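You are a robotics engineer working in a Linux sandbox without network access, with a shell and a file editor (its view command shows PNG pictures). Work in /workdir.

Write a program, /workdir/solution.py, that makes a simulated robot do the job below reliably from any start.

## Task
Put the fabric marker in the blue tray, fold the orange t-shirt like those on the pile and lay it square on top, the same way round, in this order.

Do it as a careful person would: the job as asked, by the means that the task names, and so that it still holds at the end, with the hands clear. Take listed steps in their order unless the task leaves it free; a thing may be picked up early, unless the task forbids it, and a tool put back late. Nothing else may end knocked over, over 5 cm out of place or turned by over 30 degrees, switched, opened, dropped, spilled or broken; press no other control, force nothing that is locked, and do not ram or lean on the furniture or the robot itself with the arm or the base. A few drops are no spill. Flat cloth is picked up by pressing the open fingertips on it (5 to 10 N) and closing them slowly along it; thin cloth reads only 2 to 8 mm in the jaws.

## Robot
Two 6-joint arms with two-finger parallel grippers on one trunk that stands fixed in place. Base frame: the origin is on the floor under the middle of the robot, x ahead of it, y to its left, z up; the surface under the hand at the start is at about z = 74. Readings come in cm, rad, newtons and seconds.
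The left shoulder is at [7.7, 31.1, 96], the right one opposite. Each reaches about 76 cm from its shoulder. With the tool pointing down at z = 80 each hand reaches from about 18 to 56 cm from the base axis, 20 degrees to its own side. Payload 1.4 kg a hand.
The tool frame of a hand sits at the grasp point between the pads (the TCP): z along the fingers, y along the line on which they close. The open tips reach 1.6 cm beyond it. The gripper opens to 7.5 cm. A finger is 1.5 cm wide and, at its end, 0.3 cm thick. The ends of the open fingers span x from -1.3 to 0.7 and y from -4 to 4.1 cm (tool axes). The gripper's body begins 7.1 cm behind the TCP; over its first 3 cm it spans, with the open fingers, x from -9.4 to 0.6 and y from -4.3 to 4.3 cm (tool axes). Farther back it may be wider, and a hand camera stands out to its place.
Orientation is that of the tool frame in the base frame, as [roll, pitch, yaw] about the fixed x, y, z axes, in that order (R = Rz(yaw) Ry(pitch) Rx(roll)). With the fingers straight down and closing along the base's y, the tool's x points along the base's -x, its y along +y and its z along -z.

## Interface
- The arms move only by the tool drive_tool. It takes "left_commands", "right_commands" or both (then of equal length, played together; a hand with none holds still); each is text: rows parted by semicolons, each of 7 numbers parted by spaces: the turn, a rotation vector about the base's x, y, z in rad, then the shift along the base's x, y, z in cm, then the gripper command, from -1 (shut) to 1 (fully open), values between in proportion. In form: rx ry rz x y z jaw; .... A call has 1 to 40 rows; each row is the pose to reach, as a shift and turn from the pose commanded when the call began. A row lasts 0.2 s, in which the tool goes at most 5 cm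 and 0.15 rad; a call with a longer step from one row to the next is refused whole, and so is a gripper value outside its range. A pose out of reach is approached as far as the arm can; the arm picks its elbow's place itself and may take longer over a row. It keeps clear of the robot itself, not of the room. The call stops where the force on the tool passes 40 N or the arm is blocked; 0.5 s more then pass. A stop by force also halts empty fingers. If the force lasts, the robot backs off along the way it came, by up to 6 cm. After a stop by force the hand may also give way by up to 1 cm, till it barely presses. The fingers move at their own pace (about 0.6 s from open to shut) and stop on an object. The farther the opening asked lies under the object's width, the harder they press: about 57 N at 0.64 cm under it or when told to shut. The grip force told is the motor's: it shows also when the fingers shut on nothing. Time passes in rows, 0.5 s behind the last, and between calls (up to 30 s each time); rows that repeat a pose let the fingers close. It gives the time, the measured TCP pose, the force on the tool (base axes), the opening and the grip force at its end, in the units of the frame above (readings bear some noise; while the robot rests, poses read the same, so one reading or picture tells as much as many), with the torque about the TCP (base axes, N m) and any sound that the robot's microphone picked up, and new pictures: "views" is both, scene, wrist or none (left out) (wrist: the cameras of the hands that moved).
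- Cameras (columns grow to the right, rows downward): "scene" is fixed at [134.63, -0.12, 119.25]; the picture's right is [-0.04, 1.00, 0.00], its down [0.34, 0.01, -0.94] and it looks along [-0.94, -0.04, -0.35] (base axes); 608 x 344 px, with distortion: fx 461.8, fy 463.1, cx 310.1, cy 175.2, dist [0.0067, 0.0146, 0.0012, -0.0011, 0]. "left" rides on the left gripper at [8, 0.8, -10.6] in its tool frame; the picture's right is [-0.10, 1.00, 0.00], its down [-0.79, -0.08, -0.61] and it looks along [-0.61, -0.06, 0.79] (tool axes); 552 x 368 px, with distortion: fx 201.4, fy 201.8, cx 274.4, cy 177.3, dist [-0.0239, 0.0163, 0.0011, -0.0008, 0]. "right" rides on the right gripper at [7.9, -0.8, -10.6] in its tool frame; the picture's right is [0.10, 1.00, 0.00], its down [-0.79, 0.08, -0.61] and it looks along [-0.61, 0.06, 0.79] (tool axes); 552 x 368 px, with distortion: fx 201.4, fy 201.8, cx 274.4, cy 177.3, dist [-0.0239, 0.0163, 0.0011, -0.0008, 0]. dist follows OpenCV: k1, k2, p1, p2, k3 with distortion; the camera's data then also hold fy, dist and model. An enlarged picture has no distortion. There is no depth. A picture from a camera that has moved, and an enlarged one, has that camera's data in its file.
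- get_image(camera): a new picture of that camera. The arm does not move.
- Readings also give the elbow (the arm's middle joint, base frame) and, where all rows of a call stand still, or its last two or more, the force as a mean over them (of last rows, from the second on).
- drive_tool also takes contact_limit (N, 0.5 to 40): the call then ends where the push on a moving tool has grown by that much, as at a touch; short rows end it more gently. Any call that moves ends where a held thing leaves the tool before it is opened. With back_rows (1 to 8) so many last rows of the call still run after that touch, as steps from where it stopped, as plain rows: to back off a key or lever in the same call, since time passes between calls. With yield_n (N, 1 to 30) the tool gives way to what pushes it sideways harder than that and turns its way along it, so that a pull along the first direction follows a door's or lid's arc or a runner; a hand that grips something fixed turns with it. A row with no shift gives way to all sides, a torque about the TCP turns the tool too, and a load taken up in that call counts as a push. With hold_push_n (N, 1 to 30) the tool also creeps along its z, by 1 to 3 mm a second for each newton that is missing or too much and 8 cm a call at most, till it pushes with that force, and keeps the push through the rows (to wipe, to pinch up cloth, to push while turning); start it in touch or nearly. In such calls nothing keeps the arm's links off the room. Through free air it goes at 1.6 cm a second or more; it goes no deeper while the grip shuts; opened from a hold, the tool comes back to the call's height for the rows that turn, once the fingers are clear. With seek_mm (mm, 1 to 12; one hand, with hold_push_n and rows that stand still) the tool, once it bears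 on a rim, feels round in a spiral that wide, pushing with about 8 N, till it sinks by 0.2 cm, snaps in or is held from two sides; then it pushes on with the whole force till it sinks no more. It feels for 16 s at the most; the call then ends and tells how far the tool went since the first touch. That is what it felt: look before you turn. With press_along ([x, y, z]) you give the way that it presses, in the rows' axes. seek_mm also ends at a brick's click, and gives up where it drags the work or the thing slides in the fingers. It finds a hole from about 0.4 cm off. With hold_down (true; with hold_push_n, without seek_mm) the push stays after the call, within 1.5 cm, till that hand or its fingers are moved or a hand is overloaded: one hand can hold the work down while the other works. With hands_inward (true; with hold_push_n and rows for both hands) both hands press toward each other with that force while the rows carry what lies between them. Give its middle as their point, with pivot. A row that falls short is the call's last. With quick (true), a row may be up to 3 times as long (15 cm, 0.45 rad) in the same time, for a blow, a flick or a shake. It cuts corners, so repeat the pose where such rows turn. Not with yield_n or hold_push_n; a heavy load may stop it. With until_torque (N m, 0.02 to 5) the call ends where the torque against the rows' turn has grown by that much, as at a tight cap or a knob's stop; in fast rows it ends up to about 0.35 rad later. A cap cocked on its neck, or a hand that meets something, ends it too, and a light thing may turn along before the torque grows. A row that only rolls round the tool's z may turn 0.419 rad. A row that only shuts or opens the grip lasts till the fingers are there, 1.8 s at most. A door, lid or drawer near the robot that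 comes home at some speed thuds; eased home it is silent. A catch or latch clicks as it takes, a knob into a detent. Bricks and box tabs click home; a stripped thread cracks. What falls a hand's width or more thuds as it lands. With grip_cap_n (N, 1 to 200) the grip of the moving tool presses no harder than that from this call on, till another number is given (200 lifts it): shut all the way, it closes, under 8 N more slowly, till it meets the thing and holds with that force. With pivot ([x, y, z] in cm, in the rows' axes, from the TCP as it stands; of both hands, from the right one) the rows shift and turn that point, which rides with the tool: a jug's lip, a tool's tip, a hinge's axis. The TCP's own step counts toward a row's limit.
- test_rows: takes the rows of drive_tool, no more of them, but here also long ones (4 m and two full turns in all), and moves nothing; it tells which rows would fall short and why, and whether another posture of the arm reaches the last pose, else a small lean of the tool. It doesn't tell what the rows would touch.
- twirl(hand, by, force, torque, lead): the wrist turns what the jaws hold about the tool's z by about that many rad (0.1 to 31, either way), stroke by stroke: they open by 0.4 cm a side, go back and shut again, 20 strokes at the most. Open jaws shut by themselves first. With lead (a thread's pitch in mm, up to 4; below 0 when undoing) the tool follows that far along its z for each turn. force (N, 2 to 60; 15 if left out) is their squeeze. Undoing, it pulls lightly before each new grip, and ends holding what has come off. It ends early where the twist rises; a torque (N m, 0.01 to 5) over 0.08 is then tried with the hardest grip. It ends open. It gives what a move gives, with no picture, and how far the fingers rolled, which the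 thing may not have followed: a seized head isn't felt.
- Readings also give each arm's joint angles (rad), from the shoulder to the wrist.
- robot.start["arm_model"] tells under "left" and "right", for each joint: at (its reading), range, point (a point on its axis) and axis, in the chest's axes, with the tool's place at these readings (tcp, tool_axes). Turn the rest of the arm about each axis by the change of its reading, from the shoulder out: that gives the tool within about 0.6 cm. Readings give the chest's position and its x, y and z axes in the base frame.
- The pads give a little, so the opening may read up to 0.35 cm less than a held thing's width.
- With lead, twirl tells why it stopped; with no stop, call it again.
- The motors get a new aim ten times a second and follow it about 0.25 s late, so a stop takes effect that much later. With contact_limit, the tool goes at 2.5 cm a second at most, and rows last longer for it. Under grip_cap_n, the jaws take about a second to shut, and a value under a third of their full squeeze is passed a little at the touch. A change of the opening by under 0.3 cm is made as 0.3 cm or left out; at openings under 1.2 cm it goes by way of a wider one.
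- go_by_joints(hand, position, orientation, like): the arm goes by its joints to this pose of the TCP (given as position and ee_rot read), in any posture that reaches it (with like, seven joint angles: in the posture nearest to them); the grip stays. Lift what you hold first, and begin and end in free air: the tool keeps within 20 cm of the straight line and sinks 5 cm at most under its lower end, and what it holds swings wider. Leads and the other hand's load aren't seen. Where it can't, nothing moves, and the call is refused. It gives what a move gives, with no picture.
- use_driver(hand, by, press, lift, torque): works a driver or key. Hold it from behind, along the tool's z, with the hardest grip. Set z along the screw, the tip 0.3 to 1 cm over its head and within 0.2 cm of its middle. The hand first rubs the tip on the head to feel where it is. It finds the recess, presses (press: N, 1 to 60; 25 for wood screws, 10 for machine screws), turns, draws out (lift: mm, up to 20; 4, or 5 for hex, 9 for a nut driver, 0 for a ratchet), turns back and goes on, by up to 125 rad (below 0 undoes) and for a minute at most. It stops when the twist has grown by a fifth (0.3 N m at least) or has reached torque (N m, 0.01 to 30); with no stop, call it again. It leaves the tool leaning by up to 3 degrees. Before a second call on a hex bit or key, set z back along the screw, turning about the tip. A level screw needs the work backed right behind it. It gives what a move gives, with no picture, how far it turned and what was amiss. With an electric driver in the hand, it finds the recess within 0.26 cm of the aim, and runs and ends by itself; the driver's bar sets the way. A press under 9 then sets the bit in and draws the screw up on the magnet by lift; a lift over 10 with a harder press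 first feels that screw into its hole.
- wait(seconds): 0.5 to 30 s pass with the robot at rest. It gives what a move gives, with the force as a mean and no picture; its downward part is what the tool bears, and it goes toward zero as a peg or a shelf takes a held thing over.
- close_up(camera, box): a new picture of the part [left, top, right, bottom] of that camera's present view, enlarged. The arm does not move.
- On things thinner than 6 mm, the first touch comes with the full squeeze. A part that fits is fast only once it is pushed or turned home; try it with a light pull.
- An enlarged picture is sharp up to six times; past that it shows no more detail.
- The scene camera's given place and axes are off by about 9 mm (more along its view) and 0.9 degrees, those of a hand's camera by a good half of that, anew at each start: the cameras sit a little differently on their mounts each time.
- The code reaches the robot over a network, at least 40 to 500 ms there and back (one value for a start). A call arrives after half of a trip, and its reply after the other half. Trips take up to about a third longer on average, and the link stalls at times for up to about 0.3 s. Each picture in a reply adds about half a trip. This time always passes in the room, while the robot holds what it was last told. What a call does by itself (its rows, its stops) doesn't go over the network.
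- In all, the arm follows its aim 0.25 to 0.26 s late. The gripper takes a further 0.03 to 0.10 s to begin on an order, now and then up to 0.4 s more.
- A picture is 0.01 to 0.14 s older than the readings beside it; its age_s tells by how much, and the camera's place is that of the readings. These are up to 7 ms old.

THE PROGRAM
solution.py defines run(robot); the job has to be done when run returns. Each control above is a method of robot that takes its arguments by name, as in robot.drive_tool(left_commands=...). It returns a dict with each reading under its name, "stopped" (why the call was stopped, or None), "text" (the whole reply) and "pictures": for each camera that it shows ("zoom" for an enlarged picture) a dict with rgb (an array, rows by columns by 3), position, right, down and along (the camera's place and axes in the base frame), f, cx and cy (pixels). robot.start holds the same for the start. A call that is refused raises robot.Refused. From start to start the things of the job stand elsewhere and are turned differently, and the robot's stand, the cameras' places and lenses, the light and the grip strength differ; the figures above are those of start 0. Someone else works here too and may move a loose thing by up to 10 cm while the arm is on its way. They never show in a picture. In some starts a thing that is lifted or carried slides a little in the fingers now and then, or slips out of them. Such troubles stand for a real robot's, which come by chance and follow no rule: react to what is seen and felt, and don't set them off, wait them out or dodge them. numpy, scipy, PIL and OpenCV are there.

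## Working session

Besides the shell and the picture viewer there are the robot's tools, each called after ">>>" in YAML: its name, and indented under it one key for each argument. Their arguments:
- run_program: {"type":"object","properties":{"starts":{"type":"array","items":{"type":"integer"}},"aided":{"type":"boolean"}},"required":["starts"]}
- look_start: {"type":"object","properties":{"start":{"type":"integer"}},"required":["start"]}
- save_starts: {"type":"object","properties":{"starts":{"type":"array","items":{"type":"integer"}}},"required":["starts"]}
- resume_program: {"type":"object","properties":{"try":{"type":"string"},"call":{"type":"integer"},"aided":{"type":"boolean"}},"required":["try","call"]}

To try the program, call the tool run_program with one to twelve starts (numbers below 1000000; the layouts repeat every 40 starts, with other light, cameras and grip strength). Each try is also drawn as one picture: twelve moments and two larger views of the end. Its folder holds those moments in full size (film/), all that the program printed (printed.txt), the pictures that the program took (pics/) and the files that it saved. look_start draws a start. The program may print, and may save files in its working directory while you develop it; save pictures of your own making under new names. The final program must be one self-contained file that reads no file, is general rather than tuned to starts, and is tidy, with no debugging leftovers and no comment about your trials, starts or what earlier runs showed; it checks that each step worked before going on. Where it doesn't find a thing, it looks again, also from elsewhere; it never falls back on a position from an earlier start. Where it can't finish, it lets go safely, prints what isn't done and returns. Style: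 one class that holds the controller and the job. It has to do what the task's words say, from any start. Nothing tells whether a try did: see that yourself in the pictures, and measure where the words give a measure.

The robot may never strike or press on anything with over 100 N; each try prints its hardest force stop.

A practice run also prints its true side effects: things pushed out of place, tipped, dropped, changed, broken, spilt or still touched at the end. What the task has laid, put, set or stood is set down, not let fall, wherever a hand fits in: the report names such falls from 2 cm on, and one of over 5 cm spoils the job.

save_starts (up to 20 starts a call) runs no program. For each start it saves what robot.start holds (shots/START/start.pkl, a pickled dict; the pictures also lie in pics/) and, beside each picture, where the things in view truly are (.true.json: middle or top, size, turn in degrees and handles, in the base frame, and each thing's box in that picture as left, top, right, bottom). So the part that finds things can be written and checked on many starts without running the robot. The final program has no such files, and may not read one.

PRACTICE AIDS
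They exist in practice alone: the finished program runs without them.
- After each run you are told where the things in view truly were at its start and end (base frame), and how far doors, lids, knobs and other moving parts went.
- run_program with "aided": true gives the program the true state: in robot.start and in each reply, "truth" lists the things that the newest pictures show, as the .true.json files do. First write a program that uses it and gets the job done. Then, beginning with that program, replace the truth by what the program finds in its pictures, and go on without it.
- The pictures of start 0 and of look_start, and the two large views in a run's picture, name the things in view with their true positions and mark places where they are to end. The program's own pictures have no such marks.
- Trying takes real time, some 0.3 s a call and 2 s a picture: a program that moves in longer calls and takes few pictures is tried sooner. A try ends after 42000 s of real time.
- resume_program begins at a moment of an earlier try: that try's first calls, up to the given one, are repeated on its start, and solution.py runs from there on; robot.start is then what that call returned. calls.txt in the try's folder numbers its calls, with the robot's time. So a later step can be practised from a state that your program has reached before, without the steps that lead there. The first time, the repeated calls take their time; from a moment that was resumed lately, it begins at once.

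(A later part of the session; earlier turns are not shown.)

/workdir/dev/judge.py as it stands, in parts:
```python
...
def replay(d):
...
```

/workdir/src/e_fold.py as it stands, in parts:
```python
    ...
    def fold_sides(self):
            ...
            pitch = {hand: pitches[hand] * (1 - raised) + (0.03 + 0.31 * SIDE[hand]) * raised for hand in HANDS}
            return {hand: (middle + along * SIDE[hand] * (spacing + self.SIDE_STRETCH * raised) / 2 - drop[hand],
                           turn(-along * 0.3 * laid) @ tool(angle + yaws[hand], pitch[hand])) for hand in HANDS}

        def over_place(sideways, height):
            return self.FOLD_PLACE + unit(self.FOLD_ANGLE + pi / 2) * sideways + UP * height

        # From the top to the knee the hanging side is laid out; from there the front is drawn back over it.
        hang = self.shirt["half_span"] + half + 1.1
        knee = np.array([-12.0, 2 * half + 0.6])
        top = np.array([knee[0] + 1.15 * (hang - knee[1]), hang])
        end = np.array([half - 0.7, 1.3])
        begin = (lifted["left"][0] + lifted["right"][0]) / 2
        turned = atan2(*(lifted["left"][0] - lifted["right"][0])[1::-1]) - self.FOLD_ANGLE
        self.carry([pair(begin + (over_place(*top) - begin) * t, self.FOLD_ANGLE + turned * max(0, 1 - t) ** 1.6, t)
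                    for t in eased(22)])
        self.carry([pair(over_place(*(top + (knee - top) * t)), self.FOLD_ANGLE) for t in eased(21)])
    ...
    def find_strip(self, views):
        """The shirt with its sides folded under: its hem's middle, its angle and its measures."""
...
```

>>> run_program:
  starts: [122,123,124,127,134,135,137,145,146,151,155,157]

```text
start 122: the program ran to its end; ended at 235 s after 85 calls; force stops 0; side effects: none; picture: runs/047_start122/film.png
truly, at the start (base frame, cm): fabric marker middle [55.5, 35.6, 74.8], turned -27.0 degrees; blue tray top [64.5, -37.2, 74.4], turned -93.0 degrees; orange t-shirt middle [42.8, 1.0, 74.2], its own corners (two of the hem, then the upper outer ends) [[18.5, 16.0, 74.2], [20.9, -17.2, 74.2], [56.0, -23.3, 74.3], [52.5, 27.0, 74.3]], the middle of its top edge [63.1, 2.5, 74.2], 100% lying open; folded orange t-shirt middle [31.5, -37.2, 79.2], turned -84.0 degrees; folded orange t-shirt middle [31.6, -36.7, 77.1], turned -83.0 degrees; folded orange t-shirt middle [32.3, -37.3, 75.0], turned -85.0 degrees
truly, at the end (base frame, cm): fabric marker middle [63.6, -37.1, 75.2], turned -92.0 degrees; blue tray top [64.3, -37.2, 74.4], turned -93.0 degrees; orange t-shirt middle [30.7, -38.1, 81.7], its own corners (two of the hem, then the upper outer ends) [[37.7, -35.9, 81.7], [40.2, -39.0, 81.1], [35.7, -37.6, 80.8], [35.1, -44.4, 81.8]], the middle of its top edge [41.8, -38.5, 80.4], 26% lying open; folded orange t-shirt middle [31.5, -37.2, 79.2], turned -84.0 degrees; folded orange t-shirt middle [31.6, -36.7, 77.1], turned -83.0 degrees; folded orange t-shirt middle [32.3, -37.3, 75.0], turned -85.0 degrees
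Done: the marker is in the tray and the t-shirt lies folded on the pile.

start 123: the program ran to its end; ended at 243 s after 104 calls; force stops 0; side effects: none; picture: runs/047_start123/film.png
truly, at the start (base frame, cm): fabric marker middle [37.6, 32.4, 74.8], turned 11.0 degrees; blue tray top [60.4, -40.7, 74.4], turned -66.0 degrees; orange t-shirt middle [42.8, 1.0, 74.2], its own corners (two of the hem, then the upper outer ends) [[18.5, 16.0, 74.2], [20.9, -17.2, 74.2], [56.0, -23.3, 74.3], [52.5, 27.0, 74.3]], the middle of its top edge [63.1, 2.5, 74.2], 100% lying open; folded orange t-shirt middle [30.8, -32.2, 79.2], turned -92.0 degrees; folded orange t-shirt middle [30.7, -32.3, 77.1], turned -91.0 degrees; folded orange t-shirt middle [31.2, -33.1, 75.0], turned -93.0 degrees; blue tray middle [60.4, -40.7, 75.5], turned -66.0 degrees
truly, at the end (base frame, cm): fabric marker middle [59.9, -41.0, 75.2], turned -65.0 degrees; blue tray top [60.3, -40.7, 74.4], turned -66.0 degrees; orange t-shirt middle [31.2, -32.4, 81.6], its own corners (two of the hem, then the upper outer ends) [[42.1, -26.4, 81.1], [39.7, -36.5, 81.8], [36.8, -32.0, 81.0], [37.6, -35.4, 82.1]], the middle of its top edge [42.2, -32.9, 80.3], 30% lying open; folded orange t-shirt middle [30.8, -32.2, 79.2], turned -92.0 degrees; folded orange t-shirt middle [30.6, -32.3, 77.1], turned -91.0 degrees; folded orange t-shirt middle [31.2, -33.1, 75.0], turned -93.0 degrees
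Done: the marker is in the tray and the t-shirt lies folded on the pile.

start 124: the program ran to its end; ended at 207 s after 84 calls; force stops 0; side effects: none; picture: runs/047_start124/film.png
truly, at the start (base frame, cm): fabric marker middle [40.2, 27.3, 74.8], turned -10.0 degrees; blue tray top [61.3, -39.5, 74.4], turned -55.0 degrees; orange t-shirt middle [42.8, 1.0, 74.2], its own corners (two of the hem, then the upper outer ends) [[18.5, 16.0, 74.2], [20.9, -17.2, 74.2], [56.0, -23.3, 74.3], [52.5, 27.0, 74.3]], the middle of its top edge [63.1, 2.5, 74.2], 100% lying open; folded orange t-shirt middle [29.1, -36.6, 79.2], turned -90.0 degrees; folded orange t-shirt middle [29.2, -36.5, 77.1], turned -89.0 degrees; folded orange t-shirt middle [29.6, -37.3, 75.0], turned -91.0 degrees
truly, at the end (base frame, cm): fabric marker middle [60.6, -39.9, 75.2], turned -55.0 degrees; blue tray top [61.3, -39.5, 74.4], turned -55.0 degrees; orange t-shirt middle [28.6, -37.2, 81.5], its own corners (two of the hem, then the upper outer ends) [[38.8, -32.2, 81.2], [38.1, -40.0, 81.2], [34.8, -39.1, 81.0], [32.1, -43.6, 81.5]], the middle of its top edge [39.8, -35.9, 80.5], 27% lying open; folded orange t-shirt middle [29.1, -36.6, 79.2], turned -90.0 degrees; folded orange t-shirt middle [29.2, -36.5, 77.1], turned -89.0 degrees; folded orange t-shirt middle [29.6, -37.3, 75.0], turned -91.0 degrees
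Done: the marker is in the tray and the t-shirt lies folded on the pile.

start 127: the program ran to its end; ended at 256 s after 88 calls; force stops 0; side effects: none; picture: runs/047_start127/film.png
truly, at the start (base frame, cm): fabric marker middle [61.0, 31.8, 74.8], turned -33.0 degrees; blue tray top [53.6, -39.7, 74.4], turned -76.0 degrees; orange t-shirt middle [42.8, 1.0, 74.2], its own corners (two of the hem, then the upper outer ends) [[18.5, 16.0, 74.2], [20.9, -17.2, 74.2], [56.0, -23.3, 74.3], [52.5, 27.0, 74.3]], the middle of its top edge [63.1, 2.5, 74.2], 100% lying open; folded orange t-shirt middle [30.1, -36.8, 79.2], turned -92.0 degrees; folded orange t-shirt middle [30.0, -36.9, 77.1], turned -91.0 degrees; folded orange t-shirt middle [30.5, -37.7, 75.0], turned -94.0 degrees; blue tray middle [53.6, -39.7, 75.5], turned -76.0 degrees
truly, at the end (base frame, cm): fabric marker middle [52.8, -39.9, 75.2], turned -75.0 degrees; blue tray top [53.6, -39.7, 74.4], turned -76.0 degrees; orange t-shirt middle [29.8, -36.4, 81.9], its own corners (two of the hem, then the upper outer ends) [[38.4, -32.4, 81.1], [38.2, -43.4, 81.0], [36.3, -41.0, 82.4], [34.0, -39.7, 82.9]], the middle of its top edge [40.5, -35.3, 80.4], 28% lying open; folded orange t-shirt middle [30.1, -36.8, 79.2], turned -92.0 degrees; folded orange t-shirt middle [30.0, -36.9, 77.1], turned -91.0 degrees; folded orange t-shirt middle [30.5, -37.7, 75.0], turned -94.0 degrees; blue tray middle [53.6, -39.7, 75.5], turned -76.0 degrees
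Done: the marker is in the tray and the t-shirt lies folded on the pile.

start 134: the program ran to its end; ended at 212 s after 84 calls; force stops 0; side effects: none; picture: runs/047_start134/film.png
truly, at the start (base frame, cm): fabric marker middle [44.3, 34.3, 74.8], turned -45.0 degrees; blue tray top [58.8, -36.7, 74.4], turned -67.0 degrees; orange t-shirt middle [42.8, 1.0, 74.2], its own corners (two of the hem, then the upper outer ends) [[18.5, 16.0, 74.2], [20.9, -17.2, 74.2], [56.0, -23.3, 74.3], [52.5, 27.0, 74.3]], the middle of its top edge [63.1, 2.5, 74.2], 100% lying open; folded orange t-shirt middle [31.6, -37.1, 79.2], turned -87.0 degrees; folded orange t-shirt middle [31.7, -36.8, 77.1], turned -86.0 degrees; folded orange t-shirt middle [32.3, -37.5, 75.0], turned -88.0 degrees; blue tray middle [58.8, -36.7, 75.5], turned -67.0 degrees
truly, at the end (base frame, cm): fabric marker middle [58.2, -36.5, 75.2], turned -66.0 degrees; orange t-shirt middle [31.4, -38.0, 81.7], its own corners (two of the hem, then the upper outer ends) [[39.7, -34.1, 81.1], [40.5, -37.8, 80.9], [37.5, -33.5, 82.2], [34.5, -44.5, 81.5]], the middle of its top edge [43.0, -37.4, 80.2], 26% lying open; folded orange t-shirt middle [31.5, -37.1, 79.2], turned -87.0 degrees; folded orange t-shirt middle [31.6, -36.8, 77.1], turned -86.0 degrees; folded orange t-shirt middle [32.3, -37.5, 75.0], turned -88.0 degrees; blue tray middle [58.8, -36.7, 75.5], turned -67.0 degrees
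Done: the marker is in the tray and the t-shirt lies folded on the pile.

start 135: the program ran to its end; ended at 222 s after 84 calls; force stops 0; side effects: none; picture: runs/047_start135/film.png
truly, at the start (base frame, cm): fabric marker middle [40.8, 28.8, 74.8], turned 2.0 degrees; blue tray top [59.4, -40.0, 74.4], turned -115.0 degrees; orange t-shirt middle [42.8, 1.0, 74.2], its own corners (two of the hem, then the upper outer ends) [[18.5, 16.0, 74.2], [20.9, -17.2, 74.2], [56.0, -23.3, 74.3], [52.5, 27.0, 74.3]], the middle of its top edge [63.1, 2.5, 74.2], 100% lying open; folded orange t-shirt middle [31.3, -31.3, 79.2], turned -85.0 degrees; folded orange t-shirt middle [31.4, -30.9, 77.1], turned -84.0 degrees; folded orange t-shirt middle [32.1, -31.6, 75.0], turned -86.0 degrees; blue tray middle [59.4, -40.0, 75.5], turned -115.0 degrees
truly, at the end (base frame, cm): fabric marker middle [58.6, -40.0, 75.2], turned 66.0 degrees; blue tray top [59.0, -39.9, 74.4], turned -115.0 degrees; orange t-shirt middle [31.2, -32.5, 81.6], its own corners (two of the hem, then the upper outer ends) [[40.1, -24.3, 81.2], [40.8, -36.7, 80.7], [37.0, -33.4, 81.1], [37.7, -36.9, 82.7]], the middle of its top edge [42.5, -31.8, 80.4], 28% lying open; folded orange t-shirt middle [31.3, -31.3, 79.2], turned -85.0 degrees; folded orange t-shirt middle [31.4, -30.9, 77.1], turned -84.0 degrees; folded orange t-shirt middle [32.1, -31.6, 75.0], turned -86.0 degrees; blue tray middle [59.0, -39.9, 75.5], turned -115.0 degrees
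Done: the marker is in the tray and the t-shirt lies folded on the pile.

start 137: the program ran to its end; ended at 210 s after 84 calls; force stops 0; side effects: none; picture: runs/047_start137/film.png
truly, at the start (base frame, cm): fabric marker middle [61.7, 32.9, 74.8], turned -3.0 degrees; blue tray top [52.6, -41.4, 74.4], turned -87.0 degrees; orange t-shirt middle [42.8, 1.0, 74.2], its own corners (two of the hem, then the upper outer ends) [[18.5, 16.0, 74.2], [20.9, -17.2, 74.2], [56.0, -23.3, 74.3], [52.5, 27.0, 74.3]], the middle of its top edge [63.1, 2.5, 74.2], 100% lying open; folded orange t-shirt middle [31.1, -37.2, 79.2], turned -88.0 degrees; folded orange t-shirt middle [31.2, -37.0, 77.1], turned -87.0 degrees; folded orange t-shirt middle [31.7, -37.8, 75.0], turned -89.0 degrees; blue tray middle [52.6, -41.4, 75.5], turned -87.0 degrees
truly, at the end (base frame, cm): fabric marker middle [51.8, -41.5, 75.2], turned -87.0 degrees; blue tray top [52.8, -41.4, 74.4], turned -87.0 degrees; orange t-shirt middle [31.3, -37.5, 82.1], its own corners (two of the hem, then the upper outer ends) [[37.6, -34.7, 80.9], [41.2, -39.1, 80.7], [35.8, -31.8, 81.3], [35.6, -40.7, 82.6]], the middle of its top edge [42.2, -37.3, 80.3], 22% lying open; folded orange t-shirt middle [31.1, -37.2, 79.2], turned -88.0 degrees; folded orange t-shirt middle [31.2, -37.0, 77.1], turned -87.0 degrees; folded orange t-shirt middle [31.7, -37.8, 75.0], turned -89.0 degrees; blue tray middle [52.8, -41.4, 75.5], turned -87.0 degrees
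Done: the marker is in the tray and the t-shirt lies folded on the pile.

start 145: the program ran to its end; ended at 207 s after 85 calls; force stops 0; side effects: none; picture: runs/047_start145/film.png
truly, at the start (base frame, cm): fabric marker middle [42.0, 38.2, 74.8], turned -32.0 degrees; blue tray top [55.4, -42.4, 74.4], turned -90.0 degrees; orange t-shirt middle [42.8, 1.0, 74.2], its own corners (two of the hem, then the upper outer ends) [[18.5, 16.0, 74.2], [20.9, -17.2, 74.2], [56.0, -23.3, 74.3], [52.5, 27.0, 74.3]], the middle of its top edge [63.1, 2.5, 74.2], 100% lying open; folded orange t-shirt middle [31.3, -37.8, 79.2], turned -91.0 degrees; folded orange t-shirt middle [31.2, -37.8, 77.1], turned -90.0 degrees; folded orange t-shirt middle [31.7, -38.6, 75.0], turned -93.0 degrees
truly, at the end (base frame, cm): fabric marker middle [55.0, -43.7, 75.2], turned -89.0 degrees; blue tray top [55.7, -42.4, 74.4], turned -90.0 degrees; orange t-shirt middle [31.4, -37.9, 81.6], its own corners (two of the hem, then the upper outer ends) [[41.4, -33.9, 81.1], [40.8, -39.6, 81.0], [37.8, -38.0, 80.9], [35.3, -45.5, 82.4]], the middle of its top edge [42.2, -37.8, 80.4], 26% lying open; folded orange t-shirt middle [31.3, -37.8, 79.2], turned -91.0 degrees; folded orange t-shirt middle [31.2, -37.8, 77.1], turned -90.0 degrees; folded orange t-shirt middle [31.7, -38.6, 75.0], turned -93.0 degrees; blue tray middle [55.7, -42.4, 75.5], turned -90.0 degrees
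Done: the marker is in the tray and the t-shirt lies folded on the pile.

start 146: the program ran to its end; ended at 214 s after 88 calls; force stops 0; side effects: none; picture: runs/047_start146/film.png
truly, at the start (base frame, cm): fabric marker middle [42.2, 35.8, 74.8], turned -49.0 degrees; blue tray top [57.0, -37.2, 74.4], turned -83.0 degrees; orange t-shirt middle [42.8, 1.0, 74.2], its own corners (two of the hem, then the upper outer ends) [[18.5, 16.0, 74.2], [20.9, -17.2, 74.2], [56.0, -23.3, 74.3], [52.5, 27.0, 74.3]], the middle of its top edge [63.1, 2.5, 74.2], 100% lying open; folded orange t-shirt middle [30.5, -37.5, 79.2], turned -90.0 degrees; folded orange t-shirt middle [30.6, -37.4, 77.1], turned -89.0 degrees; folded orange t-shirt middle [31.0, -38.1, 75.0], turned -91.0 degrees
truly, at the end (base frame, cm): fabric marker middle [56.5, -37.5, 75.2], turned -83.0 degrees; blue tray top [57.2, -37.2, 74.4], turned -83.0 degrees; orange t-shirt middle [30.7, -38.2, 81.7], its own corners (two of the hem, then the upper outer ends) [[38.5, -35.1, 81.1], [40.0, -39.8, 81.4], [36.7, -35.5, 82.2], [34.5, -44.3, 81.3]], the middle of its top edge [41.7, -38.1, 80.2], 26% lying open; folded orange t-shirt middle [30.5, -37.5, 79.2], turned -90.0 degrees; folded orange t-shirt middle [30.6, -37.4, 77.1], turned -89.0 degrees; folded orange t-shirt middle [31.0, -38.1, 75.0], turned -91.0 degrees; blue tray middle [57.2, -37.2, 75.5], turned -83.0 degrees
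Done: the marker is in the tray and the t-shirt lies folded on the pile.

start 151: the program ran to its end; ended at 232 s after 85 calls; force stops 0; side effects: none; picture: runs/047_start151/film.png
truly, at the start (base frame, cm): fabric marker middle [50.2, 36.1, 74.8], turned -39.0 degrees; blue tray top [61.2, -38.5, 74.4], turned -97.0 degrees; orange t-shirt middle [42.8, 1.0, 74.2], its own corners (two of the hem, then the upper outer ends) [[18.5, 16.0, 74.2], [20.9, -17.2, 74.2], [56.0, -23.3, 74.3], [52.5, 27.0, 74.3]], the middle of its top edge [63.1, 2.5, 74.2], 100% lying open; folded orange t-shirt middle [31.6, -37.3, 79.2], turned -90.0 degrees; folded orange t-shirt middle [31.7, -37.2, 77.1], turned -89.0 degrees; folded orange t-shirt middle [32.1, -38.0, 75.0], turned -91.0 degrees
truly, at the end (base frame, cm): fabric marker middle [60.0, -39.0, 75.2], turned -94.0 degrees; blue tray top [61.0, -38.5, 74.4], turned -97.0 degrees; orange t-shirt middle [31.1, -37.5, 81.8], its own corners (two of the hem, then the upper outer ends) [[37.2, -33.1, 81.0], [40.0, -42.4, 81.0], [36.4, -34.0, 81.7], [36.2, -41.7, 82.5]], the middle of its top edge [42.9, -36.8, 80.4], 28% lying open; folded orange t-shirt middle [31.6, -37.3, 79.2], turned -90.0 degrees; folded orange t-shirt middle [31.7, -37.2, 77.1], turned -89.0 degrees; folded orange t-shirt middle [32.1, -38.0, 75.0], turned -91.0 degrees
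Done: the marker is in the tray and the t-shirt lies folded on the pile.

start 155: the program ran to its end; ended at 220 s after 88 calls; force stops 0; side effects: none; picture: runs/047_start155/film.png
truly, at the start (base frame, cm): fabric marker middle [43.8, 38.9, 74.8], turned 0.0 degrees; blue tray top [65.0, -37.4, 74.4], turned -75.0 degrees; orange t-shirt middle [42.8, 1.0, 74.2], its own corners (two of the hem, then the upper outer ends) [[18.5, 16.0, 74.2], [20.9, -17.2, 74.2], [56.0, -23.3, 74.3], [52.5, 27.0, 74.3]], the middle of its top edge [63.1, 2.5, 74.2], 100% lying open; folded orange t-shirt middle [31.5, -36.0, 79.2], turned -90.0 degrees; folded orange t-shirt middle [31.7, -35.9, 77.1], turned -89.0 degrees; folded orange t-shirt middle [32.0, -36.7, 75.0], turned -91.0 degrees
truly, at the end (base frame, cm): fabric marker middle [63.8, -37.3, 75.2], turned -73.0 degrees; blue tray top [64.9, -37.5, 74.4], turned -74.0 degrees; orange t-shirt middle [29.9, -36.5, 81.7], its own corners (two of the hem, then the upper outer ends) [[38.1, -34.1, 81.0], [36.7, -37.9, 81.9], [36.4, -38.0, 82.0], [34.3, -42.1, 82.4]], the middle of its top edge [41.6, -36.1, 80.4], 26% lying open; folded orange t-shirt middle [31.5, -36.0, 79.2], turned -90.0 degrees; folded orange t-shirt middle [31.7, -35.9, 77.1], turned -89.0 degrees; folded orange t-shirt middle [32.0, -36.7, 75.0], turned -91.0 degrees
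Done: the marker is in the tray and the t-shirt lies folded on the pile.

start 157: the program ran to its end; ended at 223 s after 84 calls; force stops 0; side effects: none; picture: runs/047_start157/film.png
truly, at the start (base frame, cm): fabric marker middle [40.1, 41.7, 74.8], turned 13.0 degrees; blue tray top [64.2, -38.3, 74.4], turned -104.0 degrees; orange t-shirt middle [42.8, 1.0, 74.2], its own corners (two of the hem, then the upper outer ends) [[18.5, 16.0, 74.2], [20.9, -17.2, 74.2], [56.0, -23.3, 74.3], [52.5, 27.0, 74.3]], the middle of its top edge [63.1, 2.5, 74.2], 100% lying open; folded orange t-shirt middle [30.9, -36.0, 79.2], turned -80.0 degrees; folded orange t-shirt middle [30.9, -35.5, 77.1], turned -79.0 degrees; folded orange t-shirt middle [31.6, -35.9, 75.0], turned -82.0 degrees
truly, at the end (base frame, cm): fabric marker middle [63.8, -38.3, 75.2], turned 75.0 degrees; orange t-shirt middle [30.5, -36.3, 81.7], its own corners (two of the hem, then the upper outer ends) [[39.5, -31.7, 81.2], [39.8, -37.8, 81.0], [36.1, -40.0, 81.6], [37.5, -40.3, 82.8]], the middle of its top edge [41.1, -34.2, 80.4], 27% lying open; folded orange t-shirt middle [30.9, -36.0, 79.2], turned -80.0 degrees; folded orange t-shirt middle [30.9, -35.5, 77.1], turned -79.0 degrees; folded orange t-shirt middle [31.6, -35.9, 75.0], turned -82.0 degrees
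Done: the marker is in the tray and the t-shirt lies folded on the pile.
```

>>> save_starts:
  starts: [122,123,124,127,134,135,137,145,146,151,155,157]

```text
shots/122: start.pkl, pics/000_scene.true.json, pics/000_right.true.json, pics/000_left.true.json
shots/123: start.pkl, pics/000_scene.true.json, pics/000_right.true.json, pics/000_left.true.json
shots/124: start.pkl, pics/000_scene.true.json, pics/000_right.true.json, pics/000_left.true.json
shots/127: start.pkl, pics/000_scene.true.json, pics/000_right.true.json, pics/000_left.true.json
shots/134: start.pkl, pics/000_scene.true.json, pics/000_right.true.json, pics/000_left.true.json
shots/135: start.pkl, pics/000_scene.true.json, pics/000_right.true.json, pics/000_left.true.json
shots/137: start.pkl, pics/000_scene.true.json, pics/000_right.true.json, pics/000_left.true.json
shots/145: start.pkl, pics/000_scene.true.json, pics/000_right.true.json, pics/000_left.true.json
shots/146: start.pkl, pics/000_scene.true.json, pics/000_right.true.json, pics/000_left.true.json
shots/151: start.pkl, pics/000_scene.true.json, pics/000_right.true.json, pics/000_left.true.json
shots/155: start.pkl, pics/000_scene.true.json, pics/000_right.true.json, pics/000_left.true.json
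shots/157: start.pkl, pics/000_scene.true.json, pics/000_right.true.json, pics/000_left.true.json
```

```bash
cd /workdir; ls runs | tail -13; cp solution.py dev/final_047.py; cat src/*.py | diff - solution.py && echo same
```

```text
046_start243
047_start122
047_start123
047_start124
047_start127
047_start134
047_start135
047_start137
047_start145
047_start146
047_start151
047_start155
047_start157
same
```

```bash
cd /workdir/dev; export OMP_NUM_THREADS=1 OPENBLAS_NUM_THREADS=1; python3 judge.py 047; ls pics/a.png; cat ../runs/047_start122/printed.txt
```

```text
047_start122 pile u -11.4 11.3 v -9.2 9.1 | with shirt u -11.2 12.0 v -10.6 8.5 | top +3.2 like 0.67 off +0.8 -1.0
047_start123 pile u -11.0 11.0 v -9.5 9.0 | with shirt u -10.8 12.8 v -10.8 10.5 | top +3.0 like 0.89 off +2.0 -0.2
047_start124 pile u -11.3 11.3 v -9.1 9.2 | with shirt u -10.7 11.9 v -9.2 10.2 | top +3.5 like 0.86 off +1.0 +0.2
047_start127 pile u -11.3 11.3 v -9.4 9.1 | with shirt u -10.8 12.3 v -10.3 10.6 | top +4.0 like 0.85 off +1.2 +1.2
047_start134 pile u -11.3 11.4 v -9.2 9.1 | with shirt u -11.0 12.1 v -10.6 9.1 | top +3.5 like 0.88 off +1.8 -0.5
047_start135 pile u -11.4 11.5 v -9.8 9.4 | with shirt u -10.9 12.3 v -10.2 9.5 | top +3.2 like 0.91 off +1.8 -1.0
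047_start137 pile u -11.1 11.0 v -9.1 9.1 | with shirt u -11.3 12.0 v -8.7 8.5 | top +3.8 like 0.82 off +1.8 -0.8
047_start145 pile u -11.2 11.4 v -9.2 9.2 | with shirt u -10.9 12.4 v -9.4 9.8 | top +3.2 like 0.91 off +1.5 +0.5
047_start146 pile u -11.2 11.1 v -9.2 9.1 | with shirt u -10.8 11.9 v -9.5 8.8 | top +3.2 like 0.90 off +2.0 -0.8
047_start151 pile u -11.5 11.4 v -9.1 9.0 | with shirt u -11.0 12.9 v -9.9 10.2 | top +4.0 like 0.90 off +1.8 +0.8
047_start155 pile u -12.5 12.0 v -9.0 9.2 | with shirt u -11.0 12.0 v -8.8 9.2 | top +2.8 like 0.92 off +1.2 +0.5
047_start157 pile u -11.6 11.4 v -9.2 9.2 | with shirt u -10.9 11.7 v -9.5 9.7 | top +4.0 like 0.87 off +1.2 +0.0
Done: the marker is in the tray and the t-shirt lies folded on the pile.ls: cannot access 'pics/a.png': No such file or directory
```

```bash
cd /workdir; grep -n "def show" -A8 dev/off.py; ls -la pics/a.png
```

```text
23:def show(ims,cols,out='/workdir/pics/a.png'):
24-    ims=[np.clip(i,0,255).astype(np.uint8) for i in ims]; ims=[np.dstack([i]*3) if i.ndim==2 else i for i in ims]
25-    h=max(i.shape[0] for i in ims); w=max(i.shape[1] for i in ims)
26-    ims=[np.pad(i,((0,h-i.shape[0]+2),(0,w-i.shape[1]+2),(0,0))) for i in ims]
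27-    while len(ims)%cols: ims.append(ims[0]*0)
28-    cv2.imwrite(out,np.vstack([np.hstack(ims[i:i+cols]) for i in range(0,len(ims),cols)])[:,:,::-1])
-rw-r--r-- 1 agent agent 2958574 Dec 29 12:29 pics/a.png
```

View /workdir/pics/a.png

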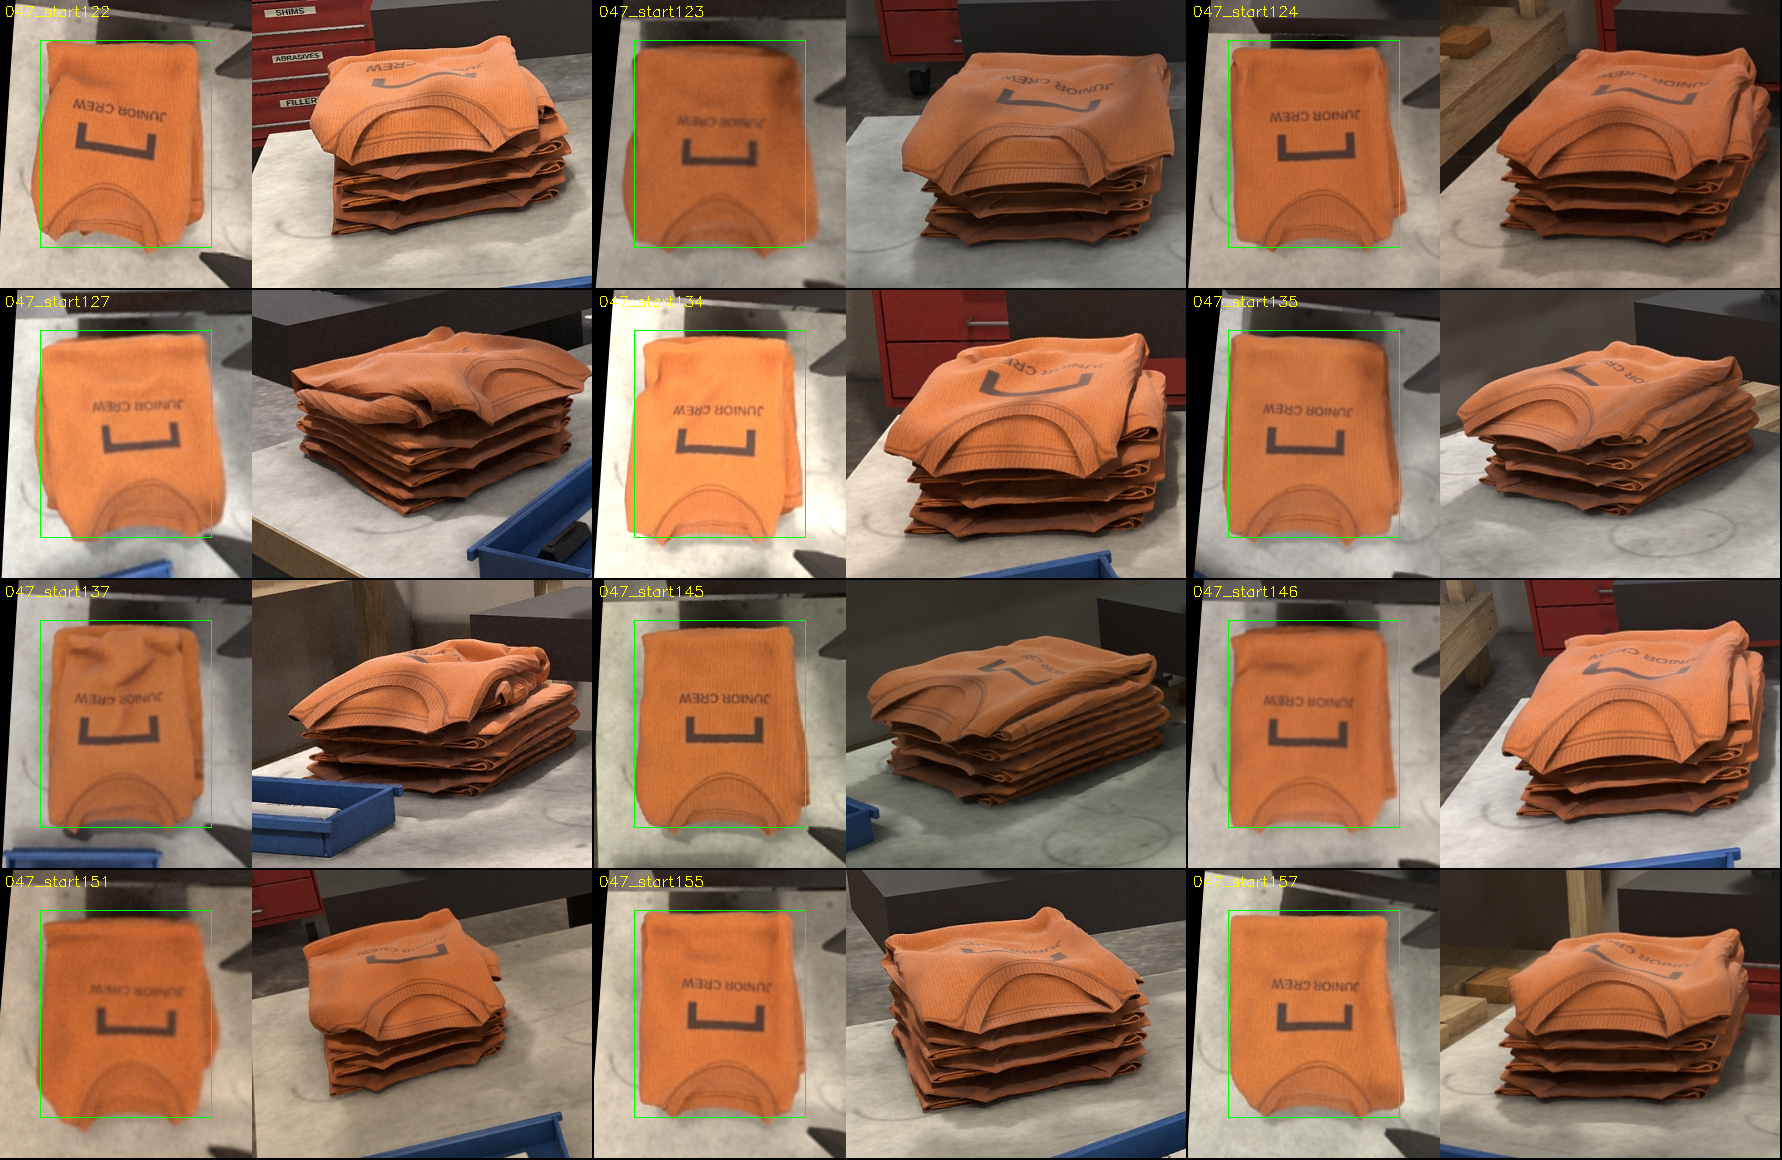

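```bash
cd /workdir/dev; export OMP_NUM_THREADS=1 OPENBLAS_NUM_THREADS=1; cp ../pics/a.png ../pics/j047.png; cat strips.py; python3 strips.py 047; tail -32 ../runs/047_start137/calls.txt | cut -c1-200
```

```text
from judge import *
def one(d):
    j,V=replay(d); i=max(i for i in range(3,len(V)-1) if [v['camera'] for v in V[i-3:i+2]]==['right','left','right','scene','right']); F=V[i-2:i+1]
    s=j.find_strip(F); t=S.unit(s['angle']); n=S.unit(s['angle']+np.pi/2); sc=8
    A,B=np.meshgrid(np.arange(-3,47,1/sc),np.arange(-13,13,1/sc),indexing='ij'); tint=j.blend(F[:2],s['hem']+A[...,None]*t+B[...,None]*n+S.UP*.4)[0]
    im=np.ascontiguousarray(np.clip(tint*170,0,255).astype(np.uint8))
    for y in(-8.7,8.7): cv2.line(im,(int((13+y)*sc),0),(int((13+y)*sc),400),(0,255,0),1)
    cv2.putText(im,os.path.basename(d)[9:],(4,16),0,.5,(255,0,255),1)
    z=F[2]['rgb']; z=cv2.resize(z,(int(z.shape[1]*200/z.shape[0]),200),interpolation=cv2.INTER_AREA)
    e=np.array([[s['v'][abs(s['u']-u)<.5].min(),s['v'][abs(s['u']-u)<.5].max()] for u in (1.5,5,10,15,21,28,35,40)])
    return os.path.basename(d)+' w%.1f R'%s['width']+str(e[:,0].round(1))+' L'+str(e[:,1].round(1)),im
if __name__=='__main__':
    from multiprocessing import Pool
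    cv2.setNumThreads(1)
    R=Pool(2).map(one,sorted(sum([glob.glob('/workdir/runs/'+a+'*') for a in sys.argv[1:]],[]),key=lambda s:int(s.split('start')[1])),1)
    print('\n'.join(r[0] for r in R)); show([r[1] for r in R],6)
047_start122 w17.3 R[-7.6 -7.9 -8.2 -8.7 -8.8 -8.6 -8.4 -7.6] L[9.5 8.7 7.9 7.8 8.4 8.5 8.4 7.1]
047_start123 w18.9 R[-8.  -8.3 -8.7 -9.2 -9.4 -9.4 -9.1 -8.1] L[10.   9.   8.9  8.9  9.2  9.3  9.6  8.7]
047_start124 w17.4 R[-8.1 -8.1 -8.2 -8.5 -8.7 -8.6 -8.3 -8.1] L[9.9 8.9 7.9 7.6 8.6 8.5 8.5 8. ]
047_start127 w18.7 R[-7.6 -8.7 -9.3 -9.7 -9.5 -9.1 -8.  -7. ] L[11.3 10.2  9.1  8.9  9.1  8.8  8.7  7.7]
047_start134 w17.0 R[-7.4 -7.6 -7.9 -8.4 -8.4 -8.2 -8.3 -8. ] L[9.2 8.3 7.5 7.4 8.3 8.4 8.2 7.3]
047_start135 w17.0 R[-8.6 -8.5 -8.4 -8.2 -8.4 -8.1 -7.9 -7.6] L[9.3 9.  8.6 8.3 8.4 8.3 8.2 7.6]
047_start137 w15.9 R[-8.  -7.9 -7.9 -7.9 -7.7 -7.4 -7.3 -7.3] L[8.6 7.7 7.2 6.8 7.4 7.8 8.2 6.3]
047_start145 w17.0 R[-7.7 -7.6 -8.  -8.6 -8.6 -8.3 -7.8 -7.3] L[8.6 8.5 8.4 8.2 8.2 8.2 8.4 8. ]
047_start146 w17.2 R[-8.5 -8.6 -7.8 -8.2 -8.6 -8.4 -8.  -7.7] L[10.   8.5  8.5  7.7  8.2  8.4  8.2  8. ]
047_start151 w17.3 R[-8.5 -8.2 -8.3 -8.6 -8.9 -8.5 -8.1 -6.4] L[9.5 8.5 8.3 8.  8.7 8.4 8.2 8.3]
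047_start155 w17.5 R[-7.9 -7.8 -8.1 -8.5 -8.9 -8.5 -7.9 -7.6] L[9.3 8.5 8.3 8.1 8.3 8.7 8.7 7.7]
047_start157 w18.1 R[-7.9 -8.2 -8.7 -9.  -9.1 -8.9 -8.4 -7.3] L[10.3  9.5  8.5  8.3  8.9  8.8  8.4  8.1]
53 111.0 s drive_tool
54 111.8 s drive_tool
55 121.6 s drive_tool
56 123.3 s drive_tool
57 124.7 s drive_tool
58 131.0 s drive_tool
59 136.8 s drive_tool
60 142.6 s drive_tool
61 144.5 s drive_tool
62 146.3 s drive_tool
63 150.9 s drive_tool
64 151.0 s get_image
65 158.5 s drive_tool
66 158.6 s get_image
67 159.1 s get_image
68 159.6 s close_up
69 163.8 s drive_tool
70 165.5 s drive_tool
71 170.7 s drive_tool
72 172.3 s drive_tool
73 175.8 s drive_tool
74 180.8 s drive_tool
75 185.2 s drive_tool
76 187.7 s drive_tool
77 190.0 s drive_tool
78 196.4 s drive_tool
79 199.3 s drive_tool
80 199.4 s get_image
81 205.8 s drive_tool
82 205.9 s get_image
83 209.4 s drive_tool
84 209.6 s close_up
```

View /workdir/pics/a.png

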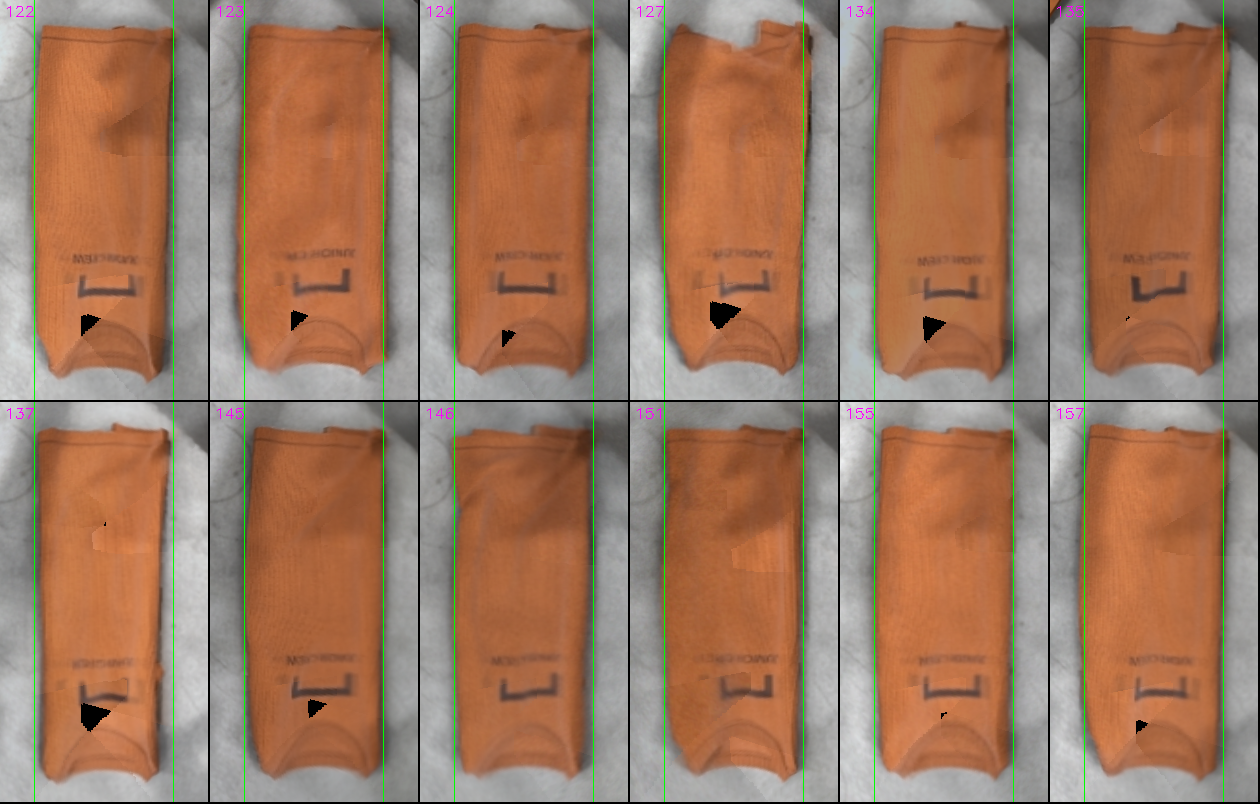

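```bash
cd /workdir/dev; export OMP_NUM_THREADS=1 OPENBLAS_NUM_THREADS=1; cat > pw.py <<'EOF'
from judge import *
def one(d):
    j,V=replay(d); i=max(i for i in range(3,len(V)-1) if [v['camera'] for v in V[i-3:i+2]]==['right','left','right','scene','right']); F=V[i-2:i+1]
    s=j.find_strip(F); p=j.pile; sh=j.shirt
    e=np.array([[s['v'][abs(s['u']-u)<.5].min(),s['v'][abs(s['u']-u)<.5].max()] for u in (10,15,21,28,35)])
    hem=np.ptp(sh['v'][abs(sh['u']-4)<.5])
    return '%s pile w %.2f l %.2f top %.2f | shirt len %.2f span %.2f hemw %.2f ang %.3f hem %s| strip w %.2f mid %.2f len %.2f'%(os.path.basename(d),p['width'],p['length'],p['middle'][2],sh['length'],sh['half_span'],hem,sh['angle'],sh['hem'][:2].round(1),s['width'],np.ptp(e,axis=1).mean(),s['length'])
if __name__=='__main__':
    from multiprocessing import Pool
    cv2.setNumThreads(1)
    print('\n'.join(Pool(2).map(one,sorted(sum([glob.glob('/workdir/runs/'+a+'*') for a in sys.argv[1:]],[]),key=lambda s:int(s.split('start')[1])),1)))
EOF
python3 pw.py 047; ls ../runs/047_start137/film
```

```text
047_start122 pile w 17.97 l 21.60 top 79.60 | shirt len 44.03 span 25.49 hemw 32.88 ang 0.070 hem [19.2 -0.7]| strip w 17.29 mid 16.73 len 43.82
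047_start123 pile w 18.50 l 21.25 top 79.60 | shirt len 43.80 span 25.37 hemw 32.65 ang 0.073 hem [21.1 -0.7]| strip w 18.88 mid 18.36 len 43.14
047_start124 pile w 18.03 l 21.78 top 79.60 | shirt len 43.73 span 25.34 hemw 32.63 ang 0.067 hem [19.5 -0.8]| strip w 17.43 mid 16.70 len 43.40
047_start127 pile w 18.33 l 21.55 top 79.60 | shirt len 44.06 span 25.50 hemw 33.07 ang 0.079 hem [18.1 -0.8]| strip w 18.68 mid 18.02 len 43.01
047_start134 pile w 17.94 l 21.71 top 79.60 | shirt len 44.10 span 25.59 hemw 33.13 ang 0.067 hem [20.  -0.3]| strip w 16.96 mid 16.22 len 43.92
047_start135 pile w 18.52 l 21.70 top 79.60 | shirt len 43.85 span 25.36 hemw 32.85 ang 0.073 hem [20.2 -0.7]| strip w 17.02 mid 16.56 len 43.31
047_start137 pile w 18.01 l 21.18 top 79.70 | shirt len 44.11 span 25.59 hemw 32.83 ang 0.061 hem [18.6 -0.5]| strip w 15.86 mid 15.12 len 43.96
047_start145 pile w 18.16 l 21.73 top 79.60 | shirt len 43.97 span 25.46 hemw 32.86 ang 0.061 hem [19.4 -0.7]| strip w 16.95 mid 16.53 len 43.52
047_start146 pile w 17.85 l 21.42 top 79.60 | shirt len 43.89 span 25.50 hemw 32.90 ang 0.076 hem [20.3 -0.7]| strip w 17.16 mid 16.42 len 43.37
047_start151 pile w 17.77 l 21.77 top 79.60 | shirt len 43.81 span 25.49 hemw 32.92 ang 0.079 hem [19.5 -1.1]| strip w 17.34 mid 16.82 len 43.42
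047_start155 pile w 18.03 l 22.91 top 79.60 | shirt len 43.97 span 25.49 hemw 32.90 ang 0.076 hem [18.7 -0.4]| strip w 17.47 mid 16.82 len 43.34
047_start157 pile w 18.10 l 21.81 top 79.60 | shirt len 43.90 span 25.35 hemw 32.77 ang 0.070 hem [19.5 -0.9]| strip w 18.08 mid 17.40 len 43.45
00_0s.png
01_14s.png
02_40s.png
03_59s.png
04_72s.png
05_88s.png
06_100s.png
07_122s.png
08_143s.png
09_171s.png
10_196s.png
11_210s.png
```

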